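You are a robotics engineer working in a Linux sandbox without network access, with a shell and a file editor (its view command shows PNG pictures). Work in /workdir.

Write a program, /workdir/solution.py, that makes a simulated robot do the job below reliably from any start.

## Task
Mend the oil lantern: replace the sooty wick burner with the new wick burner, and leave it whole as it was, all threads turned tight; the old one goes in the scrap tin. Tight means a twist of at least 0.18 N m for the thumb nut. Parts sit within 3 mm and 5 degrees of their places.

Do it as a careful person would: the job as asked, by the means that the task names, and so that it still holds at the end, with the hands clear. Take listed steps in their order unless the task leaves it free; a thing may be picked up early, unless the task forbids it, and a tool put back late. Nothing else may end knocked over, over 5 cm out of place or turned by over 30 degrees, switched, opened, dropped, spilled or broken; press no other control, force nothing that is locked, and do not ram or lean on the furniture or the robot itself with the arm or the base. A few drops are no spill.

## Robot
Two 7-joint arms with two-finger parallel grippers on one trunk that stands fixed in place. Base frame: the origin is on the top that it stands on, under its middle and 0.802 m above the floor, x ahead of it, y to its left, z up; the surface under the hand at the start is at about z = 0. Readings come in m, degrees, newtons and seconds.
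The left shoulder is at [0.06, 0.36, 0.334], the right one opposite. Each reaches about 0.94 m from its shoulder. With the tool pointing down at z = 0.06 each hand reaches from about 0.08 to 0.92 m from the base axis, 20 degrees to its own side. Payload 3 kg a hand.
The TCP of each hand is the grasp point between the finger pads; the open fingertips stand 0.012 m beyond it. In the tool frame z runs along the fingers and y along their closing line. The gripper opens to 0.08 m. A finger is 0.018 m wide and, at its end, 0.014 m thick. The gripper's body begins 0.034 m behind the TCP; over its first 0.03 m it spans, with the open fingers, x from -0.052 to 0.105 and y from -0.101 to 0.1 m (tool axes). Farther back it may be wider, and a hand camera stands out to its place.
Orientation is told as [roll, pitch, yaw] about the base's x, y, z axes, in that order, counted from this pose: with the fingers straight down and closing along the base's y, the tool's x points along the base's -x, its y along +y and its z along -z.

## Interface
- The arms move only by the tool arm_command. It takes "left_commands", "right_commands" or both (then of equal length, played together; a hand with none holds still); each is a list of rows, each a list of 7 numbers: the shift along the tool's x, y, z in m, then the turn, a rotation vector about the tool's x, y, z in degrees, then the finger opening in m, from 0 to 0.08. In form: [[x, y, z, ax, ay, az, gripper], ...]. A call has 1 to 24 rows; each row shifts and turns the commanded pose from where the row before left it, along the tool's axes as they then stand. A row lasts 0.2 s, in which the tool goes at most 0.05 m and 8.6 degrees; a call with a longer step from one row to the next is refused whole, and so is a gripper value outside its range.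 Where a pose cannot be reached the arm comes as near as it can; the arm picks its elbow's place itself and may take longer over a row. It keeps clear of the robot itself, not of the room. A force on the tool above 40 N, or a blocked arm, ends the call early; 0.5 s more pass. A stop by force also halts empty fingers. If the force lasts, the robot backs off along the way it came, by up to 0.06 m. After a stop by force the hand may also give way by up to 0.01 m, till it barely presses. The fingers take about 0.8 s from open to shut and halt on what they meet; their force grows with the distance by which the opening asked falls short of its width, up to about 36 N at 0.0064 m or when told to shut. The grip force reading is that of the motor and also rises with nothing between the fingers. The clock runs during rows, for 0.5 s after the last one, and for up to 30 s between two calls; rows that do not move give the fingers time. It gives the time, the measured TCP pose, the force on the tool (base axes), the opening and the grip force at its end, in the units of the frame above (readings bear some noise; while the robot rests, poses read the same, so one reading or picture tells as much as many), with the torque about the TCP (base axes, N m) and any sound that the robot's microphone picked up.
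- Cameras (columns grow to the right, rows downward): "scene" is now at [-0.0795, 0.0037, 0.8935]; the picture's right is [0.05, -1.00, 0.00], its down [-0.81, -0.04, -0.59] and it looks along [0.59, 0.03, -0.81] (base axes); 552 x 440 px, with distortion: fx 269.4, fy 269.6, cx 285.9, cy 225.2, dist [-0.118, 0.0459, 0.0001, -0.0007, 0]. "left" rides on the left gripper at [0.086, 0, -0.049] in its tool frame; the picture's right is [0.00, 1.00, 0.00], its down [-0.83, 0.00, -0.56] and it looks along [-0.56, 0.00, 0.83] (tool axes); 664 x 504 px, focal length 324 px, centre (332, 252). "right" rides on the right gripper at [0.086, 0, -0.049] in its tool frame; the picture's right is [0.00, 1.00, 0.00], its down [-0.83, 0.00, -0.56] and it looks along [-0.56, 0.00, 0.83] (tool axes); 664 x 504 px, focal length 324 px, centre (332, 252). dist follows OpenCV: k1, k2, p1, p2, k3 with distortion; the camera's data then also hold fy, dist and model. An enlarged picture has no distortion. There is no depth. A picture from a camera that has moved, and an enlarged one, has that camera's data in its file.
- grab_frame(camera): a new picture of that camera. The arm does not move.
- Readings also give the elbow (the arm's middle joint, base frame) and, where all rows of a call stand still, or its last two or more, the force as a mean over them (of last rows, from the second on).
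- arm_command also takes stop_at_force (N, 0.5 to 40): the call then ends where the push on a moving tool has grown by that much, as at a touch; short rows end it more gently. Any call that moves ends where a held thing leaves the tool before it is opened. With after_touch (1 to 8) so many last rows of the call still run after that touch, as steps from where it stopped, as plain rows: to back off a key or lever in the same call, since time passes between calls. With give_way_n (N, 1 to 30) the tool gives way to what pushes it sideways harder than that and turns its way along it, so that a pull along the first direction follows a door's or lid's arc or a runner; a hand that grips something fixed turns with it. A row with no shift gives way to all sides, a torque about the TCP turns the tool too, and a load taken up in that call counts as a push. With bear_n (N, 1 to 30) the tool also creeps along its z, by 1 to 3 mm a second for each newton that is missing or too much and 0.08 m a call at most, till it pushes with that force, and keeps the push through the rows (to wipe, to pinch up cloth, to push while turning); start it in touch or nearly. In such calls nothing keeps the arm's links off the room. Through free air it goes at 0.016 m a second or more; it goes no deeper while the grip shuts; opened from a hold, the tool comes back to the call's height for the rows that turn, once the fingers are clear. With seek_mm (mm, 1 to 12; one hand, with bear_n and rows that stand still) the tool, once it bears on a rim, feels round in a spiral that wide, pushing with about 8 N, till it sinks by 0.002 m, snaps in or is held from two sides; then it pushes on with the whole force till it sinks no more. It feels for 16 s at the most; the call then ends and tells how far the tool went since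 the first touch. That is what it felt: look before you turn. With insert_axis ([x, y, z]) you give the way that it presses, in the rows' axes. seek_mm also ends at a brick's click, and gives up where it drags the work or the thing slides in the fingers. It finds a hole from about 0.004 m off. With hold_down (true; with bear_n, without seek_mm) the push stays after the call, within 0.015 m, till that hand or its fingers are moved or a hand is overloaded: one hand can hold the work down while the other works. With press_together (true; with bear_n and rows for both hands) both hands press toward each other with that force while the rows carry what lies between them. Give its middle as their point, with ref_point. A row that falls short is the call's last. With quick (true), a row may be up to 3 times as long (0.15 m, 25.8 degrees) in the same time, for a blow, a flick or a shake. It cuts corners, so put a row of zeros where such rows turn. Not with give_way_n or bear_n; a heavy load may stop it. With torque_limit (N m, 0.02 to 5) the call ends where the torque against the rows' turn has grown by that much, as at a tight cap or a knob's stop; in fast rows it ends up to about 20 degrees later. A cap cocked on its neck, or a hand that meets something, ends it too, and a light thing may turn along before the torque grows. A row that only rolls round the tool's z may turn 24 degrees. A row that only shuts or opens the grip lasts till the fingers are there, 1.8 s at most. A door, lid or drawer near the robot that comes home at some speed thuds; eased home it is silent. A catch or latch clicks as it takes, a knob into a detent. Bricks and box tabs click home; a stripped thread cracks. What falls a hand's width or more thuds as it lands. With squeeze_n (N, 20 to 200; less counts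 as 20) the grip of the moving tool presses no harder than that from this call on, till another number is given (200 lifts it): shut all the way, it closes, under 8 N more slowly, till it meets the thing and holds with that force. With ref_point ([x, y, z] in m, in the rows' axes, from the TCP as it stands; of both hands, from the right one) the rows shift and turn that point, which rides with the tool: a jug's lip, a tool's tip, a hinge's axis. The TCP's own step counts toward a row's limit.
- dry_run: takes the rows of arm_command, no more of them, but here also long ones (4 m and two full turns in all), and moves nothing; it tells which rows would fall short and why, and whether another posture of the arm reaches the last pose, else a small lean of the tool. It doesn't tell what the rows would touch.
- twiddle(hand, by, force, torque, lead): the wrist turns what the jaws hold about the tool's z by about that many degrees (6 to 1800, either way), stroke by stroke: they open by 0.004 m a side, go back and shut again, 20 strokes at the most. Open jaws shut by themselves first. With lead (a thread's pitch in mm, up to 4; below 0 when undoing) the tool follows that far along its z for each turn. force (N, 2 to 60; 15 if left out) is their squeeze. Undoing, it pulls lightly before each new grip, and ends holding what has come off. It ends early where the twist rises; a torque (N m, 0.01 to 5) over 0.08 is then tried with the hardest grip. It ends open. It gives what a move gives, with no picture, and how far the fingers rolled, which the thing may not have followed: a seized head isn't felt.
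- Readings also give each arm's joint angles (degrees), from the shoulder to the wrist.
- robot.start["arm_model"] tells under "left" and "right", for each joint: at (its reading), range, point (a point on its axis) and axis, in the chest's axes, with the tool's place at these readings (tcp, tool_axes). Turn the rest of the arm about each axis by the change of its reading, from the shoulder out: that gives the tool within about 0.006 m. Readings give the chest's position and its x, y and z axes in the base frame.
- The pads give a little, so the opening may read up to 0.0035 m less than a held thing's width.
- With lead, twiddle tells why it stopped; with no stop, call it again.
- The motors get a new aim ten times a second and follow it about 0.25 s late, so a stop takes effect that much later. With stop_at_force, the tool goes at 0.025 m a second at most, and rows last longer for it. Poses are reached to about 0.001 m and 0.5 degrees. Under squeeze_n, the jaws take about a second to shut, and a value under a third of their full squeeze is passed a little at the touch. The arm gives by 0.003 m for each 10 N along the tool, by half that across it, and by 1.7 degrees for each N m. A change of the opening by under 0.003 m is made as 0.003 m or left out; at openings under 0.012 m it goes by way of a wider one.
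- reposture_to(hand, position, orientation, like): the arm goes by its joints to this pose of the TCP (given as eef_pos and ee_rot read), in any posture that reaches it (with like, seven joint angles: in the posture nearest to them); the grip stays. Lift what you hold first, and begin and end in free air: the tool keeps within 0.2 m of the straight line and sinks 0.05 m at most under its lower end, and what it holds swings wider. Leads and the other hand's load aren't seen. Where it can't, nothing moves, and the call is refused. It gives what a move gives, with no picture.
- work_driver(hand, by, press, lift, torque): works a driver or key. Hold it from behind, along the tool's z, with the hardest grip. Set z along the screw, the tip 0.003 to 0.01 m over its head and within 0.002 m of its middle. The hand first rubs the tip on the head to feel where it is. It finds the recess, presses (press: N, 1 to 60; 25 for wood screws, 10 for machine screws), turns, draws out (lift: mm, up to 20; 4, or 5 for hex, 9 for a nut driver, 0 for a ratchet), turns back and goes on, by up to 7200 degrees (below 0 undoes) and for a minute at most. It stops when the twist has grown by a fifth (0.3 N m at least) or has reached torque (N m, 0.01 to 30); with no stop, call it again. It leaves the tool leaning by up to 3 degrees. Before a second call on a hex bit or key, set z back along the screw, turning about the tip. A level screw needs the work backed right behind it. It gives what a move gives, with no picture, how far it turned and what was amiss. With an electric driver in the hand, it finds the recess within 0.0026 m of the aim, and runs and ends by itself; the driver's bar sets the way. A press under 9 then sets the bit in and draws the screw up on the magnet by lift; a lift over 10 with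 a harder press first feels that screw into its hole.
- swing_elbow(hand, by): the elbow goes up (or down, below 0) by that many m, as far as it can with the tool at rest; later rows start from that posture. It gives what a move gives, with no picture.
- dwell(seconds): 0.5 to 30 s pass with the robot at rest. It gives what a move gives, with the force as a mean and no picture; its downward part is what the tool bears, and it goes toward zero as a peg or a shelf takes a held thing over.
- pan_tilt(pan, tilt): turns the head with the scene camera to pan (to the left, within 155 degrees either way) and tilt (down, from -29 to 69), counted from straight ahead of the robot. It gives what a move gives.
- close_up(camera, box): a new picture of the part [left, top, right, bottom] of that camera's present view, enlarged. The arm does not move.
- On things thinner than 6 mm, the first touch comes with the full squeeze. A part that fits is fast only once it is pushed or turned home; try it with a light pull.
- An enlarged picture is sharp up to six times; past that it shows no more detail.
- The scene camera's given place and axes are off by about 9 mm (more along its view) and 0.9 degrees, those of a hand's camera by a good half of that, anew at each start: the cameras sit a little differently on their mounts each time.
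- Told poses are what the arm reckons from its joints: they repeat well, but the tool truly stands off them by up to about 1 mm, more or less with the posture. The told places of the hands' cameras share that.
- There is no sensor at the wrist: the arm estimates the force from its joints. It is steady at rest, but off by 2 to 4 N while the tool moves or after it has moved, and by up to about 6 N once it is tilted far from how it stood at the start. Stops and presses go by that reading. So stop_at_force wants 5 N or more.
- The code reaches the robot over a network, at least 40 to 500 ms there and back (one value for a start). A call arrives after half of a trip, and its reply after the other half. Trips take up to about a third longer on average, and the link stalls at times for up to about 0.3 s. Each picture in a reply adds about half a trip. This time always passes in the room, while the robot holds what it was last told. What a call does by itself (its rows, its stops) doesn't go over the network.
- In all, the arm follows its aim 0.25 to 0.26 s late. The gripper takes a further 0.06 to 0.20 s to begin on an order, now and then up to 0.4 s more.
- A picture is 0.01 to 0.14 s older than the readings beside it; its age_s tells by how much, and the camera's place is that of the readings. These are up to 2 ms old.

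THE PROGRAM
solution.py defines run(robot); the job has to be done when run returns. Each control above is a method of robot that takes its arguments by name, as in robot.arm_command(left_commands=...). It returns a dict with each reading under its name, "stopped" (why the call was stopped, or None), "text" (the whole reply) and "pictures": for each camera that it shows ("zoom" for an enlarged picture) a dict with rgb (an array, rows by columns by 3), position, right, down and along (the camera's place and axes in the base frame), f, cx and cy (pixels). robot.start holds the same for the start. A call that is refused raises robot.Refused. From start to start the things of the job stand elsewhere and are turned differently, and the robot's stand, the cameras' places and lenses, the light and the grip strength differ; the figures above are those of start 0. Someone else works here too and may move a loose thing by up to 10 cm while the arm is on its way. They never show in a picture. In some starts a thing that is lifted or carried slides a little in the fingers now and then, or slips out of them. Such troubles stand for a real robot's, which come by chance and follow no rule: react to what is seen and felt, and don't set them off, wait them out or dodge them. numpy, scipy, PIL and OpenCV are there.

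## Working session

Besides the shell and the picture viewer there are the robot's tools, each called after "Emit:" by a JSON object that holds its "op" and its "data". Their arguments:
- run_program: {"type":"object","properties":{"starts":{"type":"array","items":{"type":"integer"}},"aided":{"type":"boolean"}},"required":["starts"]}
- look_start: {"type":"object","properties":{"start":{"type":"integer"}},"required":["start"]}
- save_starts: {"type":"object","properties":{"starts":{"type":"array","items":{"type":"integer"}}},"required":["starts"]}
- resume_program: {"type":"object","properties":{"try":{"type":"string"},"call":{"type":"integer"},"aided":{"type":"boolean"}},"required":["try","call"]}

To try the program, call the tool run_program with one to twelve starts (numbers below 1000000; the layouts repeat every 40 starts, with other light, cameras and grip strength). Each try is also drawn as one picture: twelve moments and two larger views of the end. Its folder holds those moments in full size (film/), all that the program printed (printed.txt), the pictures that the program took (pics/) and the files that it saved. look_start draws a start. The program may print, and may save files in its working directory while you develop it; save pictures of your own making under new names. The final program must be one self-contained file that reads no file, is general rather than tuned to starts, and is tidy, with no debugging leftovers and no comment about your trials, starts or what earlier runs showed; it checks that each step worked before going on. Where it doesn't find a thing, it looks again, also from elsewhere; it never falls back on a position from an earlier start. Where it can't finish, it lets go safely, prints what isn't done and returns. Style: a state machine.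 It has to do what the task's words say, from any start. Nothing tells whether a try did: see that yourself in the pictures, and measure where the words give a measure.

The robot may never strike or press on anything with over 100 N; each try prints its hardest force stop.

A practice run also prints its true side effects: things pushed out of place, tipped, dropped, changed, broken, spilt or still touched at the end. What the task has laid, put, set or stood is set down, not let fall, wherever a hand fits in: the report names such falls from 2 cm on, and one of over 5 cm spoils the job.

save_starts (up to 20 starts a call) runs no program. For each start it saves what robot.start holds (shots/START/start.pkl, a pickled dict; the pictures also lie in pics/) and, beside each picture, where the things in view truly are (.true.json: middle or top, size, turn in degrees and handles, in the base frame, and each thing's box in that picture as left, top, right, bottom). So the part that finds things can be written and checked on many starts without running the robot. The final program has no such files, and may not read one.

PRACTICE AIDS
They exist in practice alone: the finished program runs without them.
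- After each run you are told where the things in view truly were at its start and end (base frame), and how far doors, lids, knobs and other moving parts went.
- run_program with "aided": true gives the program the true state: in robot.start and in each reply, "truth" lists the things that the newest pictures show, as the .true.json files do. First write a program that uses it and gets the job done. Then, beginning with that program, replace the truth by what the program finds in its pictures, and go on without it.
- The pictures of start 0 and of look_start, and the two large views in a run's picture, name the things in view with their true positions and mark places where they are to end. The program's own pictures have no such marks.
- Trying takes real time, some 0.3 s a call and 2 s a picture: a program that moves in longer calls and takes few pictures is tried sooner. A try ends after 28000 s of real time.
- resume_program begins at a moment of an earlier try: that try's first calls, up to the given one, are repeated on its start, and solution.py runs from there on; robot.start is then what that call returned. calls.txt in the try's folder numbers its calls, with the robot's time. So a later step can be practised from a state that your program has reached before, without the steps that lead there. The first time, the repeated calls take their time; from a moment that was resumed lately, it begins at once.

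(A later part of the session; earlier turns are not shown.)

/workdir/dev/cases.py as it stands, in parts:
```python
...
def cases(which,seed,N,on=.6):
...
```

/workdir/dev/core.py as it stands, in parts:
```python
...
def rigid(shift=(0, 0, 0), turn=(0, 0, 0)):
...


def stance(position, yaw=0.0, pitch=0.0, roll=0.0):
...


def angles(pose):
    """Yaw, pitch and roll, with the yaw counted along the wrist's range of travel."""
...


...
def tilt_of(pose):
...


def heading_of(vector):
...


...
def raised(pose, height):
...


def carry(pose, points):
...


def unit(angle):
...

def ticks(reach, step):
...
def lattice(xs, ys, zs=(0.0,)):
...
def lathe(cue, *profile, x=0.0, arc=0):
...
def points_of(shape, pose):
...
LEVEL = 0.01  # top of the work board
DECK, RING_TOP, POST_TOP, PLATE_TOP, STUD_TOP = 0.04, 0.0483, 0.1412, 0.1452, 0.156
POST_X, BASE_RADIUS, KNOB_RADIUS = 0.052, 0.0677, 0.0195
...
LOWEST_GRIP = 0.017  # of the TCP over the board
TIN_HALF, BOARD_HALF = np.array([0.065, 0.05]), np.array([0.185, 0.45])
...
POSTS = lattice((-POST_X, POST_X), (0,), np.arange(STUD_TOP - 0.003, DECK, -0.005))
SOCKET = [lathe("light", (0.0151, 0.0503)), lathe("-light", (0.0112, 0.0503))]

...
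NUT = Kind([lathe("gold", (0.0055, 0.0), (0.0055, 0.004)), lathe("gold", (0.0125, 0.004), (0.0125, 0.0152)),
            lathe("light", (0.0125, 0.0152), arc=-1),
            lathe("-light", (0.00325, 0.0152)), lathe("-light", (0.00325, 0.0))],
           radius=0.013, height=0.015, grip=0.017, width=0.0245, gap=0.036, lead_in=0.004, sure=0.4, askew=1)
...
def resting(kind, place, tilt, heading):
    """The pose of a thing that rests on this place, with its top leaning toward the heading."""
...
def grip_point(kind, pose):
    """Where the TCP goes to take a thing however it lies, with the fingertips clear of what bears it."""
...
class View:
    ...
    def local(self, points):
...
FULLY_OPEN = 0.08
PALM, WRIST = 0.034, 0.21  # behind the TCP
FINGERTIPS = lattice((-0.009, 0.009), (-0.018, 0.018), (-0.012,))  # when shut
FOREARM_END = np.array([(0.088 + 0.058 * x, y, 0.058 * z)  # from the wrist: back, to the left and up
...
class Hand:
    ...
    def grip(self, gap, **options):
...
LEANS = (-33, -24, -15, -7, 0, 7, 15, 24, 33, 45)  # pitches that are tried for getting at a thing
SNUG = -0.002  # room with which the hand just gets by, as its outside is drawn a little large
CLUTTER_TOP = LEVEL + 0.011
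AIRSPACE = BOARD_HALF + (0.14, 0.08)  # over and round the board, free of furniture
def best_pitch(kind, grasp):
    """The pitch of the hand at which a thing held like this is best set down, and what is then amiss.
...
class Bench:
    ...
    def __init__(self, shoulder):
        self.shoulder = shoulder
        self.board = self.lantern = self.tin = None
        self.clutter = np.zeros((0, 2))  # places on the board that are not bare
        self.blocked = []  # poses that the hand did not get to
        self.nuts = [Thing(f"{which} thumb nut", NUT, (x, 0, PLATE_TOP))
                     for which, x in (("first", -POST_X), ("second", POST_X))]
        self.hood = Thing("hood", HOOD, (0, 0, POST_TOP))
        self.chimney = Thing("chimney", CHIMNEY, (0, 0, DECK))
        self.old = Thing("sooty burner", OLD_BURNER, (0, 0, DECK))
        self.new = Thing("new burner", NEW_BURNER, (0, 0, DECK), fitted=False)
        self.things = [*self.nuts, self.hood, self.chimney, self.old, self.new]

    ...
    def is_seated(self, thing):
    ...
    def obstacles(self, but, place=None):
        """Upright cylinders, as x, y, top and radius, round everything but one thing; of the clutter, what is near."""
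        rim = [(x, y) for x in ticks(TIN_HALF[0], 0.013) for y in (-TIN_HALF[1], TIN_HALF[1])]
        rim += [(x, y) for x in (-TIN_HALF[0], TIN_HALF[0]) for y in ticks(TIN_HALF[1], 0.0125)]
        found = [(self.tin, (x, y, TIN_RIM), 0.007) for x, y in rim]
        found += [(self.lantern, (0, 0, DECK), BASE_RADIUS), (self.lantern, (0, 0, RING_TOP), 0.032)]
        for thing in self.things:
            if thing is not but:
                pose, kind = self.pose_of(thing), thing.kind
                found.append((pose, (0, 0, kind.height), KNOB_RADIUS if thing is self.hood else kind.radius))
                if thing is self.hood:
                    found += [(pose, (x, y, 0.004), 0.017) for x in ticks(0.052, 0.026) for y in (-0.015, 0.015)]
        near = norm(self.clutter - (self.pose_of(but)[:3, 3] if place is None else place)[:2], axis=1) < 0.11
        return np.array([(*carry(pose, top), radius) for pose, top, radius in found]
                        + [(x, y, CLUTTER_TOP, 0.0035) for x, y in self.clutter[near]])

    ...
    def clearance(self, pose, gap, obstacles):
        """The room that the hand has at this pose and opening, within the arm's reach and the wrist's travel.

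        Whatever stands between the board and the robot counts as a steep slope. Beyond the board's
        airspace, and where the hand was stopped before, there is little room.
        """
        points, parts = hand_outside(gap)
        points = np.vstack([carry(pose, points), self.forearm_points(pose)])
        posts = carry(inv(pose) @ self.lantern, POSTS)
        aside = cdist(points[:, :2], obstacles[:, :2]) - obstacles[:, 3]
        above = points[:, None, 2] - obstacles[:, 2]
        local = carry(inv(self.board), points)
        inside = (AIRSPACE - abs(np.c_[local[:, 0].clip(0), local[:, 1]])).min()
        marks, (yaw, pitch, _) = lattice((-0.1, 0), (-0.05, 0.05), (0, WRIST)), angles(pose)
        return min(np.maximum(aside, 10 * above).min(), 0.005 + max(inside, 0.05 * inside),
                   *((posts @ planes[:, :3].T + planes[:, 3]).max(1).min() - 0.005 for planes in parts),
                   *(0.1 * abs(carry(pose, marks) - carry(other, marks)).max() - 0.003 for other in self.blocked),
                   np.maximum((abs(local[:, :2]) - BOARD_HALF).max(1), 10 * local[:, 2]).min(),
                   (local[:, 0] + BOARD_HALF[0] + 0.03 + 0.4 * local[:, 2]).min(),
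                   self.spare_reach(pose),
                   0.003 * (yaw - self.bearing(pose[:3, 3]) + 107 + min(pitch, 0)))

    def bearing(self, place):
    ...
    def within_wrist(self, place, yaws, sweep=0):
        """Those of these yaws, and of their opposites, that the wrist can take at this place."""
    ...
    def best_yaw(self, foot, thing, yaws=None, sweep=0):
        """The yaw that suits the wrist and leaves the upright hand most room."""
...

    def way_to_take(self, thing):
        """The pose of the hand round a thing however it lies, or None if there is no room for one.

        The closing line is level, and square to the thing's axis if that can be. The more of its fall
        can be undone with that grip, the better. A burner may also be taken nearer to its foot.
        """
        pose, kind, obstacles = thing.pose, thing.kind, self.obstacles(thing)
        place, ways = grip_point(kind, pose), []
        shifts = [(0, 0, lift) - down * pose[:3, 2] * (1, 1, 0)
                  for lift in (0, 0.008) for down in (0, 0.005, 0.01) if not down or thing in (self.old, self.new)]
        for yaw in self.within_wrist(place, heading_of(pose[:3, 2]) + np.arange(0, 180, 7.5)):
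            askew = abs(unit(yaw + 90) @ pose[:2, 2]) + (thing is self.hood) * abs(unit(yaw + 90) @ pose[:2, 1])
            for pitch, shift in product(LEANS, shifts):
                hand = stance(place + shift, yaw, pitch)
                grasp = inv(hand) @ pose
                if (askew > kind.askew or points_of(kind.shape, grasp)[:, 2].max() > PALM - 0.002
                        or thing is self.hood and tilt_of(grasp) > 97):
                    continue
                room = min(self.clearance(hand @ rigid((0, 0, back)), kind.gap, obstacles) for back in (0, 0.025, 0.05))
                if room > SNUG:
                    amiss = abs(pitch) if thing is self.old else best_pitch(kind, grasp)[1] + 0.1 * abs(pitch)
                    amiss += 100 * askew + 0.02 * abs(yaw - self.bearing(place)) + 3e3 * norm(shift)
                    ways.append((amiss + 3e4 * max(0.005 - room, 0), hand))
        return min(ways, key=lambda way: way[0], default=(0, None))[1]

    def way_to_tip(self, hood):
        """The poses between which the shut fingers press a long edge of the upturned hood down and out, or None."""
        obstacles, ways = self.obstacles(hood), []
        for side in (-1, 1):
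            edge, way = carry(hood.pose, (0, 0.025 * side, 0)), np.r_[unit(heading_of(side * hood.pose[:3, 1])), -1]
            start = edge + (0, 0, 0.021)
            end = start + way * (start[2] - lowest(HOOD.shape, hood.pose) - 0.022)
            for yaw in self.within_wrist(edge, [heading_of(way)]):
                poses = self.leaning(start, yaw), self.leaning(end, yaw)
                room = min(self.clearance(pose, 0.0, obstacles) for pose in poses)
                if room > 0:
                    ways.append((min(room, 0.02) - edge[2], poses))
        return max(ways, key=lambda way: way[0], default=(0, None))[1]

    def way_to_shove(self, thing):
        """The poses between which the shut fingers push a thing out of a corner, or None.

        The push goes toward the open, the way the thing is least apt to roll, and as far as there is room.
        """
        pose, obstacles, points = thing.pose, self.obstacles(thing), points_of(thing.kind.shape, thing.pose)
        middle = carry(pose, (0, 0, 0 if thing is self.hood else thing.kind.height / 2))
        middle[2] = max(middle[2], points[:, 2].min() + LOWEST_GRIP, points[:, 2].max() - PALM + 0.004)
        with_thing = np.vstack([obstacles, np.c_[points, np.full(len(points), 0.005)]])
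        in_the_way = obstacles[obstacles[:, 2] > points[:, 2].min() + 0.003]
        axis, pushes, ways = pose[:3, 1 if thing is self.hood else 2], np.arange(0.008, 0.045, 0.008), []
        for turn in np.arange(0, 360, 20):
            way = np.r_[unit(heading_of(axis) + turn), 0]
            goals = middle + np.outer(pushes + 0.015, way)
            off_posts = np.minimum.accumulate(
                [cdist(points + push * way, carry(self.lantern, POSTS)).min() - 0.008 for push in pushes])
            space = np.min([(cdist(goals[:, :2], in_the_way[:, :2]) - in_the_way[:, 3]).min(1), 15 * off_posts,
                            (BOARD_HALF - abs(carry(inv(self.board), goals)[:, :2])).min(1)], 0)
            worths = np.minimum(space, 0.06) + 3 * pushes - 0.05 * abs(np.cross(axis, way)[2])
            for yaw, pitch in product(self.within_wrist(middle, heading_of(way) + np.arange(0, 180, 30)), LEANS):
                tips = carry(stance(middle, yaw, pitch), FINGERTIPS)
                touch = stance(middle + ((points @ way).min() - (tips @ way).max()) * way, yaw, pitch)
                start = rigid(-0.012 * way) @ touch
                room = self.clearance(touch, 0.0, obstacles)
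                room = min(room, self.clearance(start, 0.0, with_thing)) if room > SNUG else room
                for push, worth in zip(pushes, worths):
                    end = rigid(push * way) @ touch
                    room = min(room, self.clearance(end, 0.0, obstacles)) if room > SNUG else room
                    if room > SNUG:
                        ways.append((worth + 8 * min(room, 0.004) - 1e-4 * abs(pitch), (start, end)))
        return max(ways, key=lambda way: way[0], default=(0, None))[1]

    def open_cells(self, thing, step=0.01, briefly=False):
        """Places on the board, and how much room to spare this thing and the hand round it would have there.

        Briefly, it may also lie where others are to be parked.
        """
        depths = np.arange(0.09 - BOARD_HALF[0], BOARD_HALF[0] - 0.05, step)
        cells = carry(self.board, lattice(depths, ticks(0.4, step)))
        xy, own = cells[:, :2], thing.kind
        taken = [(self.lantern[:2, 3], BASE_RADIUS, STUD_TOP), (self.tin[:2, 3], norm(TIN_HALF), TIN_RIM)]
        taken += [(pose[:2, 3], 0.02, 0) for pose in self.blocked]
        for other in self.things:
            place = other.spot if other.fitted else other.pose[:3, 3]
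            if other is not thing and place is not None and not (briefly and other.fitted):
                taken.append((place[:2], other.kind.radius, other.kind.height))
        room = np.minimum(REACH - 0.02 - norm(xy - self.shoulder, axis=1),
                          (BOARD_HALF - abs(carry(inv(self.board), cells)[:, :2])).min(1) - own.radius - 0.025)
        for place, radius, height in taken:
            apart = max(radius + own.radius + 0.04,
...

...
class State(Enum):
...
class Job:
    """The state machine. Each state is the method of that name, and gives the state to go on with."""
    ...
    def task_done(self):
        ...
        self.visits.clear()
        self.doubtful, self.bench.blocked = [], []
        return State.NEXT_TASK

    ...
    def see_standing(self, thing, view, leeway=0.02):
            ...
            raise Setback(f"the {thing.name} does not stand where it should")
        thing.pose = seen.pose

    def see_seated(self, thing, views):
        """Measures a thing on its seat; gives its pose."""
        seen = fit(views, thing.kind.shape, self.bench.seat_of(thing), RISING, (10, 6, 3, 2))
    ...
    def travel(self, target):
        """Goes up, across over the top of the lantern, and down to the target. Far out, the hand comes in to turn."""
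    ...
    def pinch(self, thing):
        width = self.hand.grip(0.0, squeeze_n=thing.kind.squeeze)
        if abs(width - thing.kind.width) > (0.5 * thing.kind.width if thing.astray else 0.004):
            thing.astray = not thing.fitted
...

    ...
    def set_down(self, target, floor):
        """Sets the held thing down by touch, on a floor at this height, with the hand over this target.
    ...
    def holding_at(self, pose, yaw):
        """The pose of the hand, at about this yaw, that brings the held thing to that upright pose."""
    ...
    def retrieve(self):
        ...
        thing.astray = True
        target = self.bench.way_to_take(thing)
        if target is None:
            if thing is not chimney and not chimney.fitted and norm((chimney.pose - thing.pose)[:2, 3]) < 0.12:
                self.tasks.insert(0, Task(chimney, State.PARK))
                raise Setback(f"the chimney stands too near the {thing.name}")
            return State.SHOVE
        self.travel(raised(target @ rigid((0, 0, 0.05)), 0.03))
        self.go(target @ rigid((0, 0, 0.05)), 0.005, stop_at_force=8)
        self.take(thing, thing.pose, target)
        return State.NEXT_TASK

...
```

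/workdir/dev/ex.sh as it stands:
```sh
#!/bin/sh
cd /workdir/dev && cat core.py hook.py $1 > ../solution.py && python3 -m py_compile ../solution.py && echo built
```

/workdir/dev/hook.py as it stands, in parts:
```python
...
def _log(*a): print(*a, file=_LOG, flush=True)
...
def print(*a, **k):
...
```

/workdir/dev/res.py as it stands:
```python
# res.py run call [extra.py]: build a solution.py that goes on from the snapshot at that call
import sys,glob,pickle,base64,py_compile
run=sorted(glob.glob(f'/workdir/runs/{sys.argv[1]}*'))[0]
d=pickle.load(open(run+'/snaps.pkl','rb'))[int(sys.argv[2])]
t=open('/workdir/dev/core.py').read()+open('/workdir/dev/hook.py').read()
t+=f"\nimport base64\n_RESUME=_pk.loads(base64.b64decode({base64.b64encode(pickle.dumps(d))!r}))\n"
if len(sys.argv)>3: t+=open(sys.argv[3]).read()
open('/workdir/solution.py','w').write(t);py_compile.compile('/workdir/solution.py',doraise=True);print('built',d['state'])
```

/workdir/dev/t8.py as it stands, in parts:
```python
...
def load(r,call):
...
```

```bash
cd /workdir/dev; python3 - <<'EOF'
t=open('core.py').read()
a=t.index('    def way_to_take(self, thing):'); b=t.index('    def way_to_tip(self, hood):')
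t=t[:a]+'''    def grips_on(self, thing):
        """Yields poses of the hand round a thing however it lies, each with what speaks against it.

        The closing line is level, and square to the thing's axis if that can be. The more of its fall
        can be undone with a grip, the better. A burner may also be gathered in from off its middle.
        """
        pose, kind, is_burner = thing.pose, thing.kind, thing in (self.old, self.new)
        place = grip_point(kind, pose)
        shifts = lattice((-0.01, -0.005, 0, 0.004), ticks(0.016, 0.008), (0, 0.008)) if is_burner else LIFTS
        for yaw, pitch in product(self.within_wrist(place, heading_of(pose[:3, 2]) + np.arange(0, 180, 7.5)), LEANS):
            askew = abs(unit(yaw + 90) @ pose[:2, 2]) + (thing is self.hood) * abs(unit(yaw + 90) @ pose[:2, 1])
            grasp = inv(stance(place, yaw, pitch)) @ pose
            if askew > kind.askew and not is_burner or thing is self.hood and tilt_of(grasp) > 97:
                continue
            amiss = abs(pitch) if thing is self.old else best_pitch(kind, grasp)[1] + 0.1 * abs(pitch)
            amiss += 100 * askew + 150 * (askew > kind.askew) + 0.02 * abs(yaw - self.bearing(place))
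            for shift in shifts @ np.array([(*pose[:2, 2], 0), (*unit(yaw + 90), 0), (0, 0, 1)]):
                yield amiss + 3e3 * norm(shift), stance(place + shift, yaw, pitch)

    def way_to_take(self, thing):
        """The best grip on a stray thing that there is room for, as the hand's pose and opening, or None."""
        kind, obstacles, best, least = thing.kind, self.obstacles(thing), None, np.inf
        for amiss, hand in sorted(self.grips_on(thing), key=lambda grip: grip[0]):
            points = points_of(kind.shape, inv(hand) @ thing.pose)
            gap = max(kind.gap, round(2 * abs(points[:, 1]).max() + 0.01, 3) * (thing in (self.old, self.new)))
            if amiss < least and points[:, 2].max() < PALM - 0.002 and gap <= FULLY_OPEN:
                room = np.inf
                for back, opening in ((0, gap), (0, kind.width), (0.025, gap), (0.05, gap)):
                    if room > SNUG:
                        room = min(room, self.clearance(hand @ rigid((0, 0, back)), opening, obstacles))
                amiss += 3e4 * max(0.005 - room, 0)
                if room > SNUG and amiss < least:
                    best, least = (hand, gap), amiss
        return best

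'''+t[b:]
t=t.replace('''SNUG =''','''LIFTS = lattice((0,), (0,), (0, 0.008))
SNUG =''')
t=t.replace('''(-0.018, 0.018), (-0.012,))''','''(-0.014, 0.014), (-0.012,))''')
t=t.replace('''        found += [(self.lantern, (0, 0, DECK), BASE_RADIUS), (self.lantern, (0, 0, RING_TOP), 0.032)]
''','''        found += [(self.lantern, (0, 0, DECK), BASE_RADIUS), (self.lantern, (0, 0, RING_TOP), 0.032),
                  (self.lantern, (0, 0, SOCKET_TOP), 0.02)]
''')
t=t.replace('''DECK, RING_TOP, POST_TOP, PLATE_TOP, STUD_TOP = 0.04, 0.0483, 0.1412, 0.1452, 0.156''','''DECK, RING_TOP, SOCKET_TOP, POST_TOP, PLATE_TOP, STUD_TOP = 0.04, 0.0483, 0.0503, 0.1412, 0.1452, 0.156''')
t=t.replace('''(0.0151, 0.0503)), lathe("-light", (0.0112, 0.0503))''','''(0.0151, SOCKET_TOP)), lathe("-light", (0.0112, SOCKET_TOP))''')
t=t.replace('''        target = self.bench.way_to_take(thing)
        if target is None:
''','''        way = self.bench.way_to_take(thing)
        if way is None:
''')
t=t.replace('''            return State.SHOVE
        self.travel(raised(target''','''            return State.SHOVE
        target, gap = way
        self.hand.grip(gap)
        self.travel(raised(target''')
t=t.replace('''        if abs(width - thing.kind.width) > (0.5 * thing.kind.width if thing.astray else 0.004):''','''        if not (0.5 < width / thing.kind.width < 1.7 if thing.astray else abs(width - thing.kind.width) < 0.004):''')
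open('core.py','w').write(t)
EOF
cat > t34.py <<'EOF'
from cases import *
C=collections.Counter()
for b,th,top,name in cases(sys.argv[1],int(sys.argv[2]),int(sys.argv[3]),float(sys.argv[4])):
    if len(sys.argv)>5:
        for o in (*b.nuts,b.hood,b.chimney):
            if o is not th and o.fitted: o.fitted=False; o.pose=stance(o.spot,0); o.rise=0
    t=time.time(); w=b.way_to_take(th); res='take' if w else 'shove'; extra='%.1fs'%(time.time()-t)
    if w:
        g=inv(w[0])@th.pose; ask=abs(g[1,2]); off=carry(g,(0,0,th.kind.grip))
        if ask>.6 or abs(off[1])>.006: res='rake'; print(res,name,extra,'askew %.2f'%ask,'off',(off*1000).round(),'gap',w[1],angles(inv(b.lantern)@w[0]).round(),flush=True)
    else:
        w=b.way_to_shove(th)
        if w is None: res='none'
        else: s,e=w; extra+=f" way {heading_of((inv(b.lantern)@e-inv(b.lantern)@s)[:3,3]):.0f} push {norm((e-s)[:3,3])-.012:.3f} hand {angles(inv(b.lantern)@e).round()}"
        print(res,name,extra,'%.1fs'%(time.time()-t),flush=True)
    C[res,'on' if top else 'by']+=1
print(sorted(C.items()))
EOF
(timeout 570 python3 t34.py old 1 50 .8 > /tmp/a.txt 2>&1 &) ; timeout 570 python3 t34.py new 3 40 .9 > /tmp/b.txt 2>&1; sleep 45; cat /tmp/b.txt; echo; cat /tmp/a.txt
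```

```text
rake _start104 at [-31. -18.] tilt 81 head -94 yaw-bearing 46 dist 0.66 22.1s askew 0.00 off [ 0.  8. -9.] gap 0.058 [ 86. -24.  -0.]
rake 1_start99 at [28. 18.] tilt 100 head -25 yaw-bearing 114 dist 0.62 17.4s askew 0.25 off [ -7.  19. -11.] gap 0.079 [170.  15.   0.]
rake _start108 at [-26. -11.] tilt 81 head -139 yaw-bearing 127 dist 0.58 37.7s askew 0.49 off [-8. 11. -9.] gap 0.073 [11.  7.  0.]
rake _start102 at [ -0. -23.] tilt 75 head -156 yaw-bearing 96 dist 0.62 18.0s askew 0.37 off [-4. -9.  0.] gap 0.068 [182.  -7.   0.]
rake 1_start97 at [-9.  9.] tilt 100 head 31 yaw-bearing 33 dist 0.60 14.9s askew 0.13 off [ 0. 16. -1.] gap 0.077 [38.  0.  0.]
rake 0_start92 at [36. 36.] tilt 75 head 107 yaw-bearing 70 dist 0.71 2.2s askew 0.00 off [ 3. -8. -8.] gap 0.058 [107.  45.  -0.]
rake _start109 at [ -5. -12.] tilt 90 head 133 yaw-bearing 111 dist 0.67 12.7s askew 0.13 off [ 4. -9. -1.] gap 0.062 [-40.   0.   0.]
rake _start107 at [ -1. -25.] tilt 75 head 140 yaw-bearing 25 dist 0.58 22.5s askew 0.59 off [-4. 11.  0.] gap 0.065 [-3.  0.  0.]
rake 1_start95 at [-16.   6.] tilt 100 head 140 yaw-bearing 77 dist 0.57 11.3s askew 0.38 off [ -9. -12.  -1.] gap 0.074 [-17.   0.   0.]
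rake 0_start94 at [-22.  -2.] tilt 100 head 146 yaw-bearing 42 dist 0.66 10.8s askew 0.00 off [-10. -16.  -2.] gap 0.074 [-34.   7.   0.]
shove _start114 at [ 22. -10.] tilt 100 head 88 yaw-bearing 115 dist 0.68 18.7s way 108 push 0.016 hand [-42.  45.  -0.] 21.1s
rake _start113 at [ 5. 32.] tilt 75 head -167 yaw-bearing 88 dist 0.57 1.8s askew 0.00 off [ -7. -16.  -6.] gap 0.074 [ 13. -15.   0.]
rake 1_start99 at [-18. -31.] tilt 110 head -42 yaw-bearing 114 dist 0.68 7.4s askew 0.47 off [  3. -10.  -1.] gap 0.07 [168.   0.   0.]
rake _start116 at [ 29. -27.] tilt 110 head 19 yaw-bearing 83 dist 0.61 5.9s askew 0.00 off [ -8. -16. -10.] gap 0.074 [199.   7.   0.]
rake _start114 at [5. 2.] tilt 75 head -55 yaw-bearing 115 dist 0.64 7.2s askew 0.25 off [ 5.  7. -0.] gap 0.061 [-40.   0.   0.]
rake _start102 at [-37.  26.] tilt 75 head -107 yaw-bearing 96 dist 0.57 6.1s askew 0.37 off [-1.  6. -9.] gap 0.062 [-84. -33.   0.]
rake _start105 at [-20.   8.] tilt 75 head -157 yaw-bearing 48 dist 0.69 7.9s askew 0.25 off [-9. 18. -0.] gap 0.079 [38.  0.  0.]
rake _start114 at [-53. -88.] tilt 100 head -44 yaw-bearing 115 dist 0.75 7.4s askew 0.49 off [-3.  6. -1.] gap 0.052 [-74.   0.   0.]
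rake 1_start99 at [ -7. -32.] tilt 100 head -48 yaw-bearing 114 dist 0.67 12.9s askew 0.60 off [ 0. -8. -1.] gap 0.071 [-86.  24.  -0.]
rake 0_start85 at [35. 41.] tilt 100 head -38 yaw-bearing 79 dist 0.54 3.7s askew 0.13 off [10. -9. -9.] gap 0.061 [-31.   0.   0.]
shove 0_start83 at [-25.  -7.] tilt 81 head 60 yaw-bearing 54 dist 0.67 32.8s way -120 push 0.008 hand [-90. -33.   0.] 37.3s
[(('rake', 'by'), 1), (('rake', 'on'), 18), (('shove', 'on'), 2), (('take', 'by'), 3), (('take', 'on'), 16)]

shove _start105 at [ 81. -28.] tilt 90 head 112 yaw-bearing 48 dist 0.79 16.7s way -128 push 0.008 hand [52. 33.  0.] 18.9s
rake 0_start94 at [-3. -3.] tilt 90 head -101 yaw-bearing 42 dist 0.65 37.1s askew 0.87 off [-0.  0. -1.] gap 0.061 [-41.   0.   0.]
rake _start118 at [ 30. -24.] tilt 110 head 152 yaw-bearing 110 dist 0.66 18.3s askew 0.57 off [ -0. -14. -10.] gap 0.069 [190.  15.   0.]
rake 1_start96 at [ 39. -22.] tilt 90 head -62 yaw-bearing 51 dist 0.70 30.3s askew 0.38 off [-3. 14. -2.] gap 0.07 [-85.  15.  -0.]
rake _start114 at [26. 43.] tilt 110 head 135 yaw-bearing 115 dist 0.61 2.0s askew 0.24 off [-0. -8. -9.] gap 0.063 [-30.   0.   0.]
rake _start110 at [-19.  14.] tilt 81 head 2 yaw-bearing 31 dist 0.65 8.3s askew 0.00 off [ -4. -16.  -0.] gap 0.074 [2. 7. 0.]
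rake 1_start98 at [-12. -14.] tilt 81 head 137 yaw-bearing 69 dist 0.65 10.1s askew 0.13 off [  0. -16.  -0.] gap 0.077 [-36.   0.   0.]
rake 0_start83 at [ 25. -26.] tilt 100 head -132 yaw-bearing 54 dist 0.70 12.9s askew 0.60 off [ 1. 10. -9.] gap 0.076 [ 10. -15.  -0.]
rake 0_start85 at [-1. 15.] tilt 81 head -85 yaw-bearing 79 dist 0.55 18.7s askew 0.00 off [  6.   8. -11.] gap 0.058 [-85. -24.   0.]
rake 0_start89 at [-29.  16.] tilt 100 head -121 yaw-bearing 52 dist 0.61 22.8s askew 0.38 off [ -0.  12. -13.] gap 0.065 [82. 45.  0.]
rake 0_start93 at [21. -5.] tilt 90 head 106 yaw-bearing 90 dist 0.60 27.5s askew 0.61 off [  1.   6. -10.] gap 0.055 [-36. -15.   0.]
rake _start102 at [ -8. -85.] tilt 100 head 141 yaw-bearing 96 dist 0.71 3.0s askew 0.60 off [ -4. -11.  -1.] gap 0.065 [-76.   0.   0.]
rake _start110 at [-31.  27.] tilt 75 head -75 yaw-bearing 31 dist 0.63 5.1s askew 0.00 off [ 9. -8. -4.] gap 0.058 [-75. -24.   0.]
rake _start100 at [15. -3.] tilt 100 head -166 yaw-bearing 64 dist 0.62 18.8s askew 0.00 off [  1.   8. -10.] gap 0.058 [ 14. -15.  -0.]
rake 1_start95 at [-22.  -2.] tilt 75 head 52 yaw-bearing 77 dist 0.57 43.3s askew 0.48 off [-2. 14. -8.] gap 0.068 [22.  7.  0.]
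```

```bash
cd /workdir/dev; python3 - <<'EOF'
t=open('core.py').read()
a=t.index('    def way_to_shove(self, thing):'); b=t.index('    def open_cells(')
t=t[:a]+'''    def way_to_shove(self, thing):
        """The poses between which the shut fingers push a thing out of a corner, or None.

        The push goes toward the open, the way the thing is least apt to roll, and as far as there is room.
        """
        pose, obstacles, points = thing.pose, self.obstacles(thing), points_of(thing.kind.shape, thing.pose)
        middle = carry(pose, (0, 0, 0 if thing is self.hood else thing.kind.height / 2))
        middle[2] = max(middle[2], points[:, 2].min() + LOWEST_GRIP, points[:, 2].max() - PALM + 0.004)
        with_thing = np.vstack([obstacles, np.c_[points, np.full(len(points), 0.005)]])
        in_the_way = obstacles[obstacles[:, 2] > points[:, 2].min() + 0.003]
        posts, axis = carry(self.lantern, POSTS), pose[:3, 1 if thing is self.hood else 2]
        pushes, ways = np.arange(0.008, 0.05, 0.008), []
        for turn in np.arange(0, 360, 20):
            way = np.r_[unit(heading_of(axis) + turn), 0]
            goals = middle + np.outer(pushes + 0.015, way)
            space = np.min([(cdist(goals[:, :2], in_the_way[:, :2]) - in_the_way[:, 3]).min(1),
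                            np.minimum.accumulate(cdist(goals, posts).min(1)) * 2 - 0.04,
                            (BOARD_HALF - abs(carry(inv(self.board), goals)[:, :2])).min(1)], 0)
            worths = np.minimum(space, 0.08) + pushes - 0.05 * abs(np.cross(axis, way)[2])
            for yaw, pitch in product(self.within_wrist(middle, heading_of(way) + np.arange(0, 180, 30)), LEANS):
                tips = carry(stance(middle, yaw, pitch), FINGERTIPS)
                touch = stance(middle + ((points @ way).min() - (tips @ way).max()) * way, yaw, pitch)
                start = rigid(-0.015 * way) @ touch
                room = self.clearance(touch, 0.0, obstacles)
                room = min(room, self.clearance(start, 0.0, with_thing)) if room > SNUG else room
                for push, worth in zip(pushes, worths):
                    end = rigid(push * way) @ touch
                    room = min(room, self.clearance(end, 0.0, obstacles)) if room > SNUG else room
                    if room > SNUG:
                        ways.append((worth + 3 * min(room, 0.004) - 1e-4 * abs(pitch), (start, end)))
        return max(ways, key=lambda way: way[0], default=(0, None))[1]

'''+t[b:]
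t=t.replace('''(local[:, 0] + BOARD_HALF[0] + 0.03 + 0.4 * local[:, 2]).min(),''','''(local[:, 0] + BOARD_HALF[0] + self.gutter + 0.4 * local[:, 2]).min(),''')
t=t.replace('''        self.blocked = []  # poses that the hand did not get to
''','''        self.blocked = []  # poses that the hand did not get to
        self.gutter = GUTTER  # how far the table is known to be free on the robot's side of the board
''')
t=t.replace('''CLUTTER_TOP =''','''GUTTER = 0.03
CLUTTER_TOP =''')
t=t.replace('''        thing.pose = seen.pose
        if bench.is_seated(thing):''','''        thing.pose = seen.pose
        rear = points_of(kind.shape, inv(bench.board) @ thing.pose)[:, 0].min()
        bench.gutter = np.clip(0.005 - rear - BOARD_HALF[0], GUTTER, 3 * GUTTER)
        if bench.is_seated(thing):''')
t=t.replace('''        self.doubtful, self.bench.blocked = [], []''','''        self.doubtful, self.bench.blocked, self.bench.gutter = [], [], GUTTER''')
open('core.py','w').write(t)
EOF
cat > t36.py <<'EOF'
from cases import *
def show(b,th,name):
    rear = points_of(th.kind.shape, inv(b.board) @ th.pose)[:, 0].min(); b.gutter = np.clip(0.005 - rear - BOARD_HALF[0], GUTTER, 3 * GUTTER)
    t=time.time(); w=b.way_to_take(th)
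    if w:
        g=inv(w[0])@th.pose; txt='take askew %.2f'%abs(g[1,2])+f" off {(carry(g,(0,0,th.kind.grip))*1000).round()} gap {w[1]} {angles(w[0]).round()}"
    else:
        w=b.way_to_shove(th); txt='none'
        if w: s,e=w; txt=f"shove way {heading_of((e-s)[:3,3]):.0f} push {norm((e-s)[:3,3])-.015:.3f} hand {angles(e).round()}"
    print(name,'rear %.3f'%(-rear-BOARD_HALF[0]),'head %.0f'%heading_of(th.pose[:3,2]),txt,'%.0fs'%(time.time()-t),flush=True)
if sys.argv[1]=='real':
  for run,call in (('059_start107',341),('059_start107',399),('059_start107',441),('059_start113',336),('059_start118',297),('059_start110',395),('059_start110',457),('059_start110',570),('059_start104',372),('059_start104',434)):
    b=load(run,call); show(b,b.old,f'{run} {call}')
else:
  rng=np.random.default_rng(0)
  for b,th,top,name in cases(sys.argv[1],5,25,0):
    r=th.kind.radius+rng.uniform(0,.03); y=carry(inv(b.board),b.lantern[:3,3])[1]+rng.uniform(-.25,.15)
    th.pose=resting(th.kind,carry(b.board,(-BOARD_HALF[0]-r,y,-LEVEL)),90 if th.kind is not NUT else rng.choice([90,180]),rng.uniform(0,360))
    show(b,th,name[:10]+' lantern %.2f'%norm((th.pose-b.lantern)[:2,3]))
EOF
(timeout 570 python3 t36.py real > /tmp/a.txt 2>&1 &) ; timeout 570 python3 t36.py nut > /tmp/b.txt 2>&1; sleep 100; cat /tmp/b.txt; echo; cat /tmp/a.txt
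```

```text
_start107  lantern 0.23 rear 0.040 head 6 take askew 0.00 off [-2. -0. -4.] gap 0.036 [186. -24.   0.] 1s
0_start93  lantern 0.23 rear 0.051 head -142 take askew 0.61 off [ 9. -0. -9.] gap 0.036 [ 1. 45.  0.] 2s
0_start89  lantern 0.28 rear 0.047 head -66 take askew 0.00 off [-15.   0. -22.] gap 0.036 [181. -33.   0.] 1s
_start111  lantern 0.14 rear 0.026 head 12 none 5s
_start117  lantern 0.32 rear 0.045 head -165 shove way -85 push 0.048 hand [185. -24.   0.] 5s
0_start87  lantern 0.21 rear 0.034 head 10 take askew 0.00 off [-11.  -0. -24.] gap 0.036 [183. -24.   0.] 1s
_start111  lantern 0.12 rear 0.029 head -138 none 3s
1_start95  lantern 0.20 rear 0.037 head -7 take askew 0.00 off [-11.   0. -24.] gap 0.036 [181. -24.   0.] 1s
1_start96  lantern 0.31 rear 0.046 head 140 take askew 0.00 off [-15.  -0. -22.] gap 0.036 [178. -33.   0.] 1s
_start106  lantern 0.13 rear 0.030 head -171 none 3s
_start114  lantern 0.25 rear 0.035 head -24 take askew 0.00 off [-15.   0. -22.] gap 0.036 [179. -33.   0.] 1s
0_start90  lantern 0.15 rear 0.036 head 116 none 2s
_start117  lantern 0.29 rear 0.043 head -40 take askew 0.00 off [-15.   0. -22.] gap 0.036 [178. -33.   0.] 1s
0_start88  lantern 0.17 rear 0.029 head 30 none 2s
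0_start89  lantern 0.30 rear 0.049 head -44 take askew 0.61 off [ 2.  0. -4.] gap 0.036 [-7. 33.  0.] 1s
0_start89  lantern 0.29 rear 0.027 head 54 take askew 0.79 off [ 2.  0. -4.] gap 0.036 [ 2. 33.  0.] 1s
_start100  lantern 0.20 rear 0.039 head 19 take askew 0.00 off [-15.  -0. -22.] gap 0.036 [184. -33.   0.] 1s
1_start97  lantern 0.29 rear 0.035 head 33 take askew 0.50 off [ 2.  0. -4.] gap 0.036 [ 3. 33.  0.] 1s
_start100  lantern 0.24 rear 0.043 head 72 take askew 0.00 off [-15.   0. -22.] gap 0.036 [177. -33.   0.] 1s
1_start97  lantern 0.26 rear 0.054 head 38 take askew 0.00 off [-15.  -0. -22.] gap 0.036 [180. -33.   0.] 1s
0_start89  lantern 0.31 rear 0.041 head -16 take askew 0.13 off [ 3. -0. -3.] gap 0.036 [-9. 45.  0.] 0s
1_start95  lantern 0.15 rear 0.042 head -137 take askew 0.71 off [ -5.  -0. -11.] gap 0.036 [178. -24.   0.] 1s
_start103  lantern 0.22 rear 0.055 head -87 take askew 1.00 off [  7.   0. -10.] gap 0.036 [ 3. 33.  0.] 2s
0_start91  lantern 0.14 rear 0.041 head -77 none 4s
_start100  lantern 0.20 rear 0.038 head -24 take askew 0.00 off [-11.   0. -24.] gap 0.036 [178. -24.   0.] 1s

059_start107 341 rear 0.032 head -92 take askew 1.00 off [ 0.  0. -1.] gap 0.057 [-2. 33.  0.] 9s
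059_start107 399 rear 0.033 head -90 take askew 1.00 off [ 0. -5. -1.] gap 0.064 [-0. 33. -0.] 10s
059_start107 441 rear 0.033 head -90 take askew 0.97 off [ 4. -5. -8.] gap 0.064 [15. 33. -0.] 16s
059_start113 336 rear 0.055 head 165 take askew 0.00 off [ -5.  -8. -11.] gap 0.058 [-15.  24.   0.] 4s
059_start118 297 rear 0.044 head -112 take askew 0.82 off [ 3.  8. -9.] gap 0.076 [-7. 33.  0.] 11s
059_start110 395 rear -0.253 head -10 shove way -10 push 0.008 hand [140.  45.   0.] 33s
059_start110 457 rear -0.245 head -38 take askew 0.87 off [  2.   7. -10.] gap 0.076 [ 22. -15.   0.] 37s
rake _start116 at [-33. -29.] tilt 90 head 12 yaw-bearing 83 dist 0.61 13.6s askew 0.50 off [ -1.  14. -10.] gap 0.068 [-18.  15.  -0.]
[(('rake', 'by'), 2), (('rake', 'on'), 18), (('shove', 'by'), 1), (('shove', 'on'), 1), (('take', 'by'), 4), (('take', 'on'), 24)]
```

```bash
cd /workdir/dev; cat > x14.py <<'EOF'

def _first(s, state): return State.HUNT
_td = Job.task_done
def _td2(s):
    r = _td(s); return State.WITHDRAW
Job.task_done = _td2
MAX_VISITS = 8
EOF
python3 res.py 059_start110 395 x14.py
```

```text
built shove
```

Emit:
{"op": "resume_program", "data": {"try": "059_start110", "call": 395, "aided": true}}

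```text
start 110: the program ran to its end; ended at 1104 s after 70 calls; force stops 0; side effects: none; picture: runs/060_start110/film.png
truly, at the start (base frame, m): lantern base middle [0.7, -0.098, 0.088], turned 54.0 degrees; new wick burner middle [0.713, -0.38, 0.033], turned 47.0 degrees; glass chimney middle [0.7, -0.098, 0.1], turned 54.0 degrees; lantern hood middle [0.7, -0.098, 0.17], turned 54.0 degrees; thumb nut middle [0.669, -0.139, 0.163], turned 54.0 degrees; thumb nut middle [0.73, -0.056, 0.163], turned 54.0 degrees; sooty wick burner middle [0.7, -0.098, 0.073], turned 54.0 degrees; scrap tin top [0.654, 0.221, 0.014], turned 90.0 degrees; scrap tin middle [0.654, 0.221, 0.025], turned 90.0 degrees; grey work board middle [0.639, -0.109, 0.01], turned 90.0 degrees
truly, at the end (base frame, m): lantern base middle [0.706, -0.093, 0.088], turned 57.0 degrees; new wick burner middle [0.713, -0.379, 0.033], turned 47.0 degrees; glass chimney middle [0.543, -0.209, 0.06], turned 52.0 degrees; lantern hood middle [0.554, 0.041, 0.029], turned 129.0 degrees; thumb nut middle [0.763, -0.28, 0.018], turned 61.0 degrees; thumb nut middle [0.642, -0.409, 0.018], turned -130.0 degrees; sooty wick burner middle [0.672, 0.193, 0.03], turned -104.0 degrees; scrap tin top [0.654, 0.221, 0.014], turned 90.0 degrees
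```

```bash
cd /workdir/dev; python3 res.py 059_start107 341 x14.py
```

```text
built shove
```

Emit:
{"op": "resume_program", "data": {"try": "059_start107", "call": 341, "aided": true}}

```text
start 107: the program ran to its end; ended at 874 s after 33 calls; force stops 0; side effects: none; picture: runs/061_start107/film.png
truly, at the start (base frame, m): lantern base middle [0.537, -0.085, 0.088], turned 50.0 degrees; new wick burner middle [0.642, -0.42, 0.033], turned 125.0 degrees; glass chimney middle [0.537, -0.085, 0.1], turned 50.0 degrees; lantern hood middle [0.537, -0.085, 0.17], turned 50.0 degrees; thumb nut middle [0.504, -0.125, 0.163], turned 50.0 degrees; thumb nut middle [0.57, -0.045, 0.163], turned 50.0 degrees; sooty wick burner middle [0.537, -0.085, 0.073], turned 50.0 degrees; scrap tin top [0.593, 0.168, 0.014], turned 90.0 degrees; lantern leaflet middle [0.27, -0.117, 0.133], turned 90.0 degrees; scrap tin middle [0.593, 0.168, 0.025], turned 90.0 degrees
truly, at the end (base frame, m): lantern base middle [0.537, -0.079, 0.088], turned 57.0 degrees; new wick burner middle [0.642, -0.42, 0.033], turned 125.0 degrees; glass chimney middle [0.498, -0.273, 0.06], turned 46.0 degrees; lantern hood middle [0.657, -0.233, 0.029], turned 102.0 degrees; thumb nut middle [0.675, 0.047, 0.018], turned 130.0 degrees; thumb nut middle [0.568, -0.413, 0.018], turned 47.0 degrees; sooty wick burner middle [0.606, 0.169, 0.029], turned 0.0 degrees; scrap tin top [0.593, 0.168, 0.014], turned 90.0 degrees; lantern leaflet middle [0.27, -0.117, 0.133], turned 90.0 degrees
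```

```bash
cd /workdir/dev; python3 res.py 059_start118 297 x14.py
```

```text
built hunt
```

Emit:
{"op": "resume_program", "data": {"try": "059_start118", "call": 297, "aided": true}}

```text
start 118: the program ran to its end; ended at 767 s after 39 calls; force stops 0; side effects: none; picture: runs/062_start118/film.png
truly, at the start (base frame, m): lantern base middle [0.63, -0.039, 0.088], turned 133.0 degrees; new wick burner middle [0.777, -0.262, 0.033], turned -111.0 degrees; glass chimney middle [0.63, -0.039, 0.1], turned 133.0 degrees; lantern hood middle [0.63, -0.039, 0.17], turned 133.0 degrees; thumb nut middle [0.666, -0.077, 0.163], turned 133.0 degrees; thumb nut middle [0.595, -0.001, 0.163], turned 133.0 degrees; sooty wick burner middle [0.63, -0.039, 0.073], turned 133.0 degrees; scrap tin top [0.65, 0.226, 0.014], turned 91.0 degrees; grey work board middle [0.639, -0.104, 0.01], turned 91.0 degrees; scrap tin middle [0.65, 0.226, 0.025], turned 91.0 degrees; lantern leaflet middle [0.304, -0.159, 0.133], turned 89.0 degrees
truly, at the end (base frame, m): lantern base middle [0.626, -0.041, 0.088], turned 134.0 degrees; new wick burner middle [0.777, -0.262, 0.033], turned -111.0 degrees; glass chimney middle [0.568, -0.224, 0.06], turned 160.0 degrees; lantern hood middle [0.59, -0.384, 0.029], turned 87.0 degrees; thumb nut middle [0.542, 0.136, 0.018], turned 111.0 degrees; thumb nut middle [0.766, -0.171, 0.018], turned 140.0 degrees; sooty wick burner middle [0.652, 0.232, 0.029], turned 19.0 degrees; scrap tin top [0.65, 0.226, 0.014], turned 91.0 degrees; lantern leaflet middle [0.304, -0.159, 0.133], turned 89.0 degrees
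```

```bash
cd /workdir/dev; python3 story.py 06 900
```

```text
060_start110 (730,-77,74 t87 h-10) retri#7 shove#7 (22,-18,75 t79 h-82) retri#40 scrap#51 (223,183,30 t90 h-72)
061_start107 (380,-14,16 t90 h-92) retri#7 scrap#16 (607,168,30 t88 h-90)
062_start118 (429,-249,15 t122 h-112) retri#7 scrap#16 (652,232,29 t90 h-71)
```

```bash
cd /workdir/dev; cat > x15.py <<'EOF'

# test: a nut is put next to the lantern, and counts as out of reach while the hood is on
_TODO = {('first thumb nut', 'park'), ('second thumb nut', 'fit')}; _FORCE = [False]
def _lay(name):
    f = getattr(Job, name)
    def g(s):
        th, b = s.held, s.bench
        if (th.name, name) not in _TODO: return f(s)
        _TODO.discard((th.name, name))
        best = None
        for a in np.arange(0, 360, 20):
            spot = b.lantern[:3, 3] + np.r_[0.1 * unit(a), 0]; yaw = b.best_yaw(spot, th)
            room = b.clearance(raised(stance(spot, yaw), NUT.grip), NUT.gap, b.obstacles(th, spot))
            if best is None or room > best[0]: best = room, spot, yaw
        s.set_down(s.holding_at(rigid(best[1]), best[2]), LEVEL)
        _log('TESTDROP', best); th.astray = True; _FORCE[0] = True
        return State.NEXT_TASK
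    setattr(Job, name, g)
_lay('park'); _lay('fit')
def _block(name, value):
    f = getattr(Bench, name)
    def g(b, th):
        if not b.hood.fitted: _FORCE[0] = False
        return value if _FORCE[0] and th.kind is NUT else f(b, th)
    setattr(Bench, name, g)
_block('way_to_take', None); _block('way_to_shove', None); _block('stands_free', False)
EOF
sh ex.sh x15.py
```

```text
built
```

Emit:
{"op": "run_program", "data": {"starts": [101,108,112,117], "aided": true}}

```text
start 101: the program ran to its end; ended at 2272 s after 1186 calls; force stops 0; side effects: none; picture: runs/063_start101/film.png
truly, at the start (base frame, m): lantern base middle [0.571, -0.088, 0.088], turned 63.0 degrees; new wick burner middle [0.555, -0.344, 0.033], turned 34.0 degrees; glass chimney middle [0.571, -0.088, 0.1], turned 63.0 degrees; lantern hood middle [0.571, -0.088, 0.17], turned 63.0 degrees; thumb nut middle [0.548, -0.135, 0.163], turned 63.0 degrees; thumb nut middle [0.594, -0.042, 0.163], turned 63.0 degrees; sooty wick burner middle [0.571, -0.088, 0.073], turned 63.0 degrees; scrap tin top [0.599, 0.182, 0.014], turned 91.0 degrees; scrap tin middle [0.599, 0.182, 0.025], turned 91.0 degrees; grey work board middle [0.588, -0.148, 0.01], turned 91.0 degrees
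truly, at the end (base frame, m): lantern base middle [0.568, -0.092, 0.088], turned 61.0 degrees; new wick burner middle [0.568, -0.092, 0.073], turned 58.0 degrees; glass chimney middle [0.568, -0.091, 0.1], turned 61.0 degrees; lantern hood middle [0.569, -0.091, 0.17], turned 61.0 degrees; thumb nut middle [0.543, -0.137, 0.163], turned 142.0 degrees; thumb nut middle [0.593, -0.046, 0.163], turned 126.0 degrees; sooty wick burner middle [0.601, 0.184, 0.037], turned 35.0 degrees; scrap tin top [0.6, 0.183, 0.014], turned 91.0 degrees
STRIP: the first thumb nut lies too close to the lantern, which is taken apart first
STRIP: the second thumb nut lies too close to the lantern, which is taken apart first
The lantern is mended.

start 108: the program ran to its end; ended at 2240 s after 1260 calls; force stops 0; side effects: none; picture: runs/063_start108/film.png
truly, at the start (base frame, m): lantern base middle [0.58, -0.097, 0.088], turned 144.0 degrees; new wick burner middle [0.693, -0.448, 0.033], turned -143.0 degrees; glass chimney middle [0.58, -0.097, 0.1], turned 144.0 degrees; lantern hood middle [0.58, -0.097, 0.17], turned 144.0 degrees; thumb nut middle [0.623, -0.128, 0.163], turned 144.0 degrees; thumb nut middle [0.538, -0.067, 0.163], turned 144.0 degrees; sooty wick burner middle [0.58, -0.097, 0.073], turned 144.0 degrees; scrap tin top [0.605, 0.16, 0.014], turned 90.0 degrees; scrap tin middle [0.605, 0.16, 0.025], turned 90.0 degrees; lantern leaflet middle [0.26, -0.136, 0.133], turned 91.0 degrees; grey work board middle [0.59, -0.17, 0.01], turned 90.0 degrees
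truly, at the end (base frame, m): lantern base middle [0.576, -0.098, 0.088], turned 160.0 degrees; new wick burner middle [0.576, -0.098, 0.073], turned -80.0 degrees; glass chimney middle [0.576, -0.097, 0.1], turned 163.0 degrees; lantern hood middle [0.576, -0.098, 0.17], turned 160.0 degrees; thumb nut middle [0.625, -0.116, 0.163], turned 60.0 degrees; thumb nut middle [0.527, -0.08, 0.163], turned -156.0 degrees; sooty wick burner middle [0.606, 0.161, 0.037], turned 138.0 degrees; scrap tin top [0.605, 0.16, 0.014], turned 90.0 degrees; lantern leaflet middle [0.26, -0.136, 0.133], turned 91.0 degrees
STRIP: the first thumb nut lies too close to the lantern, which is taken apart first
PICK_UP: the chimney slipped out of the fingers
APPROACH: the hood does not stand where it should
STRIP: the second thumb nut lies too close to the lantern, which is taken apart first
The lantern is mended.

start 112: the program ran to its end; ended at 2182 s after 1083 calls; force stops 0; side effects: none; picture: runs/063_start112/film.png
truly, at the start (base frame, m): lantern base middle [0.517, -0.059, 0.088], turned 66.0 degrees; new wick burner middle [0.7, -0.322, 0.033], turned -170.0 degrees; glass chimney middle [0.517, -0.059, 0.1], turned 66.0 degrees; lantern hood middle [0.517, -0.059, 0.17], turned 66.0 degrees; thumb nut middle [0.496, -0.107, 0.163], turned 66.0 degrees; thumb nut middle [0.538, -0.012, 0.163], turned 66.0 degrees; sooty wick burner middle [0.517, -0.059, 0.073], turned 66.0 degrees; scrap tin top [0.604, 0.169, 0.014], turned 90.0 degrees; scrap tin middle [0.604, 0.169, 0.025], turned 90.0 degrees; grey work board middle [0.591, -0.161, 0.01], turned 90.0 degrees; lantern leaflet middle [0.25, -0.13, 0.133], turned 93.0 degrees
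truly, at the end (base frame, m): lantern base middle [0.523, -0.068, 0.088], turned 63.0 degrees; new wick burner middle [0.523, -0.068, 0.073], turned -144.0 degrees; glass chimney middle [0.523, -0.067, 0.1], turned 63.0 degrees; lantern hood middle [0.524, -0.068, 0.17], turned 64.0 degrees; thumb nut middle [0.499, -0.115, 0.163], turned 147.0 degrees; thumb nut middle [0.546, -0.022, 0.163], turned -36.0 degrees; sooty wick burner middle [0.605, 0.17, 0.037], turned 36.0 degrees; scrap tin top [0.604, 0.169, 0.014], turned 90.0 degrees; lantern leaflet middle [0.25, -0.13, 0.133], turned 93.0 degrees
STRIP: the first thumb nut lies too close to the lantern, which is taken apart first
STRIP: the second thumb nut lies too close to the lantern, which is taken apart first
The lantern is mended.

start 117: the program ran to its end; ended at 2169 s after 1230 calls; force stops 0; side effects: none; picture: runs/063_start117/film.png
truly, at the start (base frame, m): lantern base middle [0.685, -0.07, 0.088], turned 35.0 degrees; new wick burner middle [0.78, -0.395, 0.033], turned -120.0 degrees; glass chimney middle [0.685, -0.07, 0.1], turned 35.0 degrees; lantern hood middle [0.685, -0.07, 0.17], turned 35.0 degrees; thumb nut middle [0.642, -0.099, 0.163], turned 35.0 degrees; thumb nut middle [0.727, -0.04, 0.163], turned 35.0 degrees; sooty wick burner middle [0.685, -0.07, 0.073], turned 35.0 degrees; scrap tin top [0.644, 0.18, 0.014], turned 91.0 degrees; lantern leaflet middle [0.291, -0.101, 0.133], turned 99.0 degrees; grey work board middle [0.635, -0.15, 0.01], turned 91.0 degrees; scrap tin middle [0.644, 0.18, 0.025], turned 91.0 degrees
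truly, at the end (base frame, m): lantern base middle [0.678, -0.069, 0.088], turned 30.0 degrees; new wick burner middle [0.678, -0.069, 0.073], turned -82.0 degrees; glass chimney middle [0.677, -0.069, 0.1], turned 29.0 degrees; lantern hood middle [0.677, -0.069, 0.17], turned 30.0 degrees; thumb nut middle [0.633, -0.095, 0.163], turned -179.0 degrees; thumb nut middle [0.723, -0.043, 0.163], turned 145.0 degrees; sooty wick burner middle [0.648, 0.185, 0.037], turned 36.0 degrees; scrap tin top [0.644, 0.18, 0.014], turned 91.0 degrees; lantern leaflet middle [0.291, -0.101, 0.133], turned 99.0 degrees
UNSCREW: the first thumb nut slipped out of the fingers
PARK: the hood slipped out of the fingers
STRIP: the second thumb nut lies too close to the lantern, which is taken apart first
STRIP: the first thumb nut lies too close to the lantern, which is taken apart first
APPROACH: the second thumb nut does not stand where it should
The lantern is mended.
```

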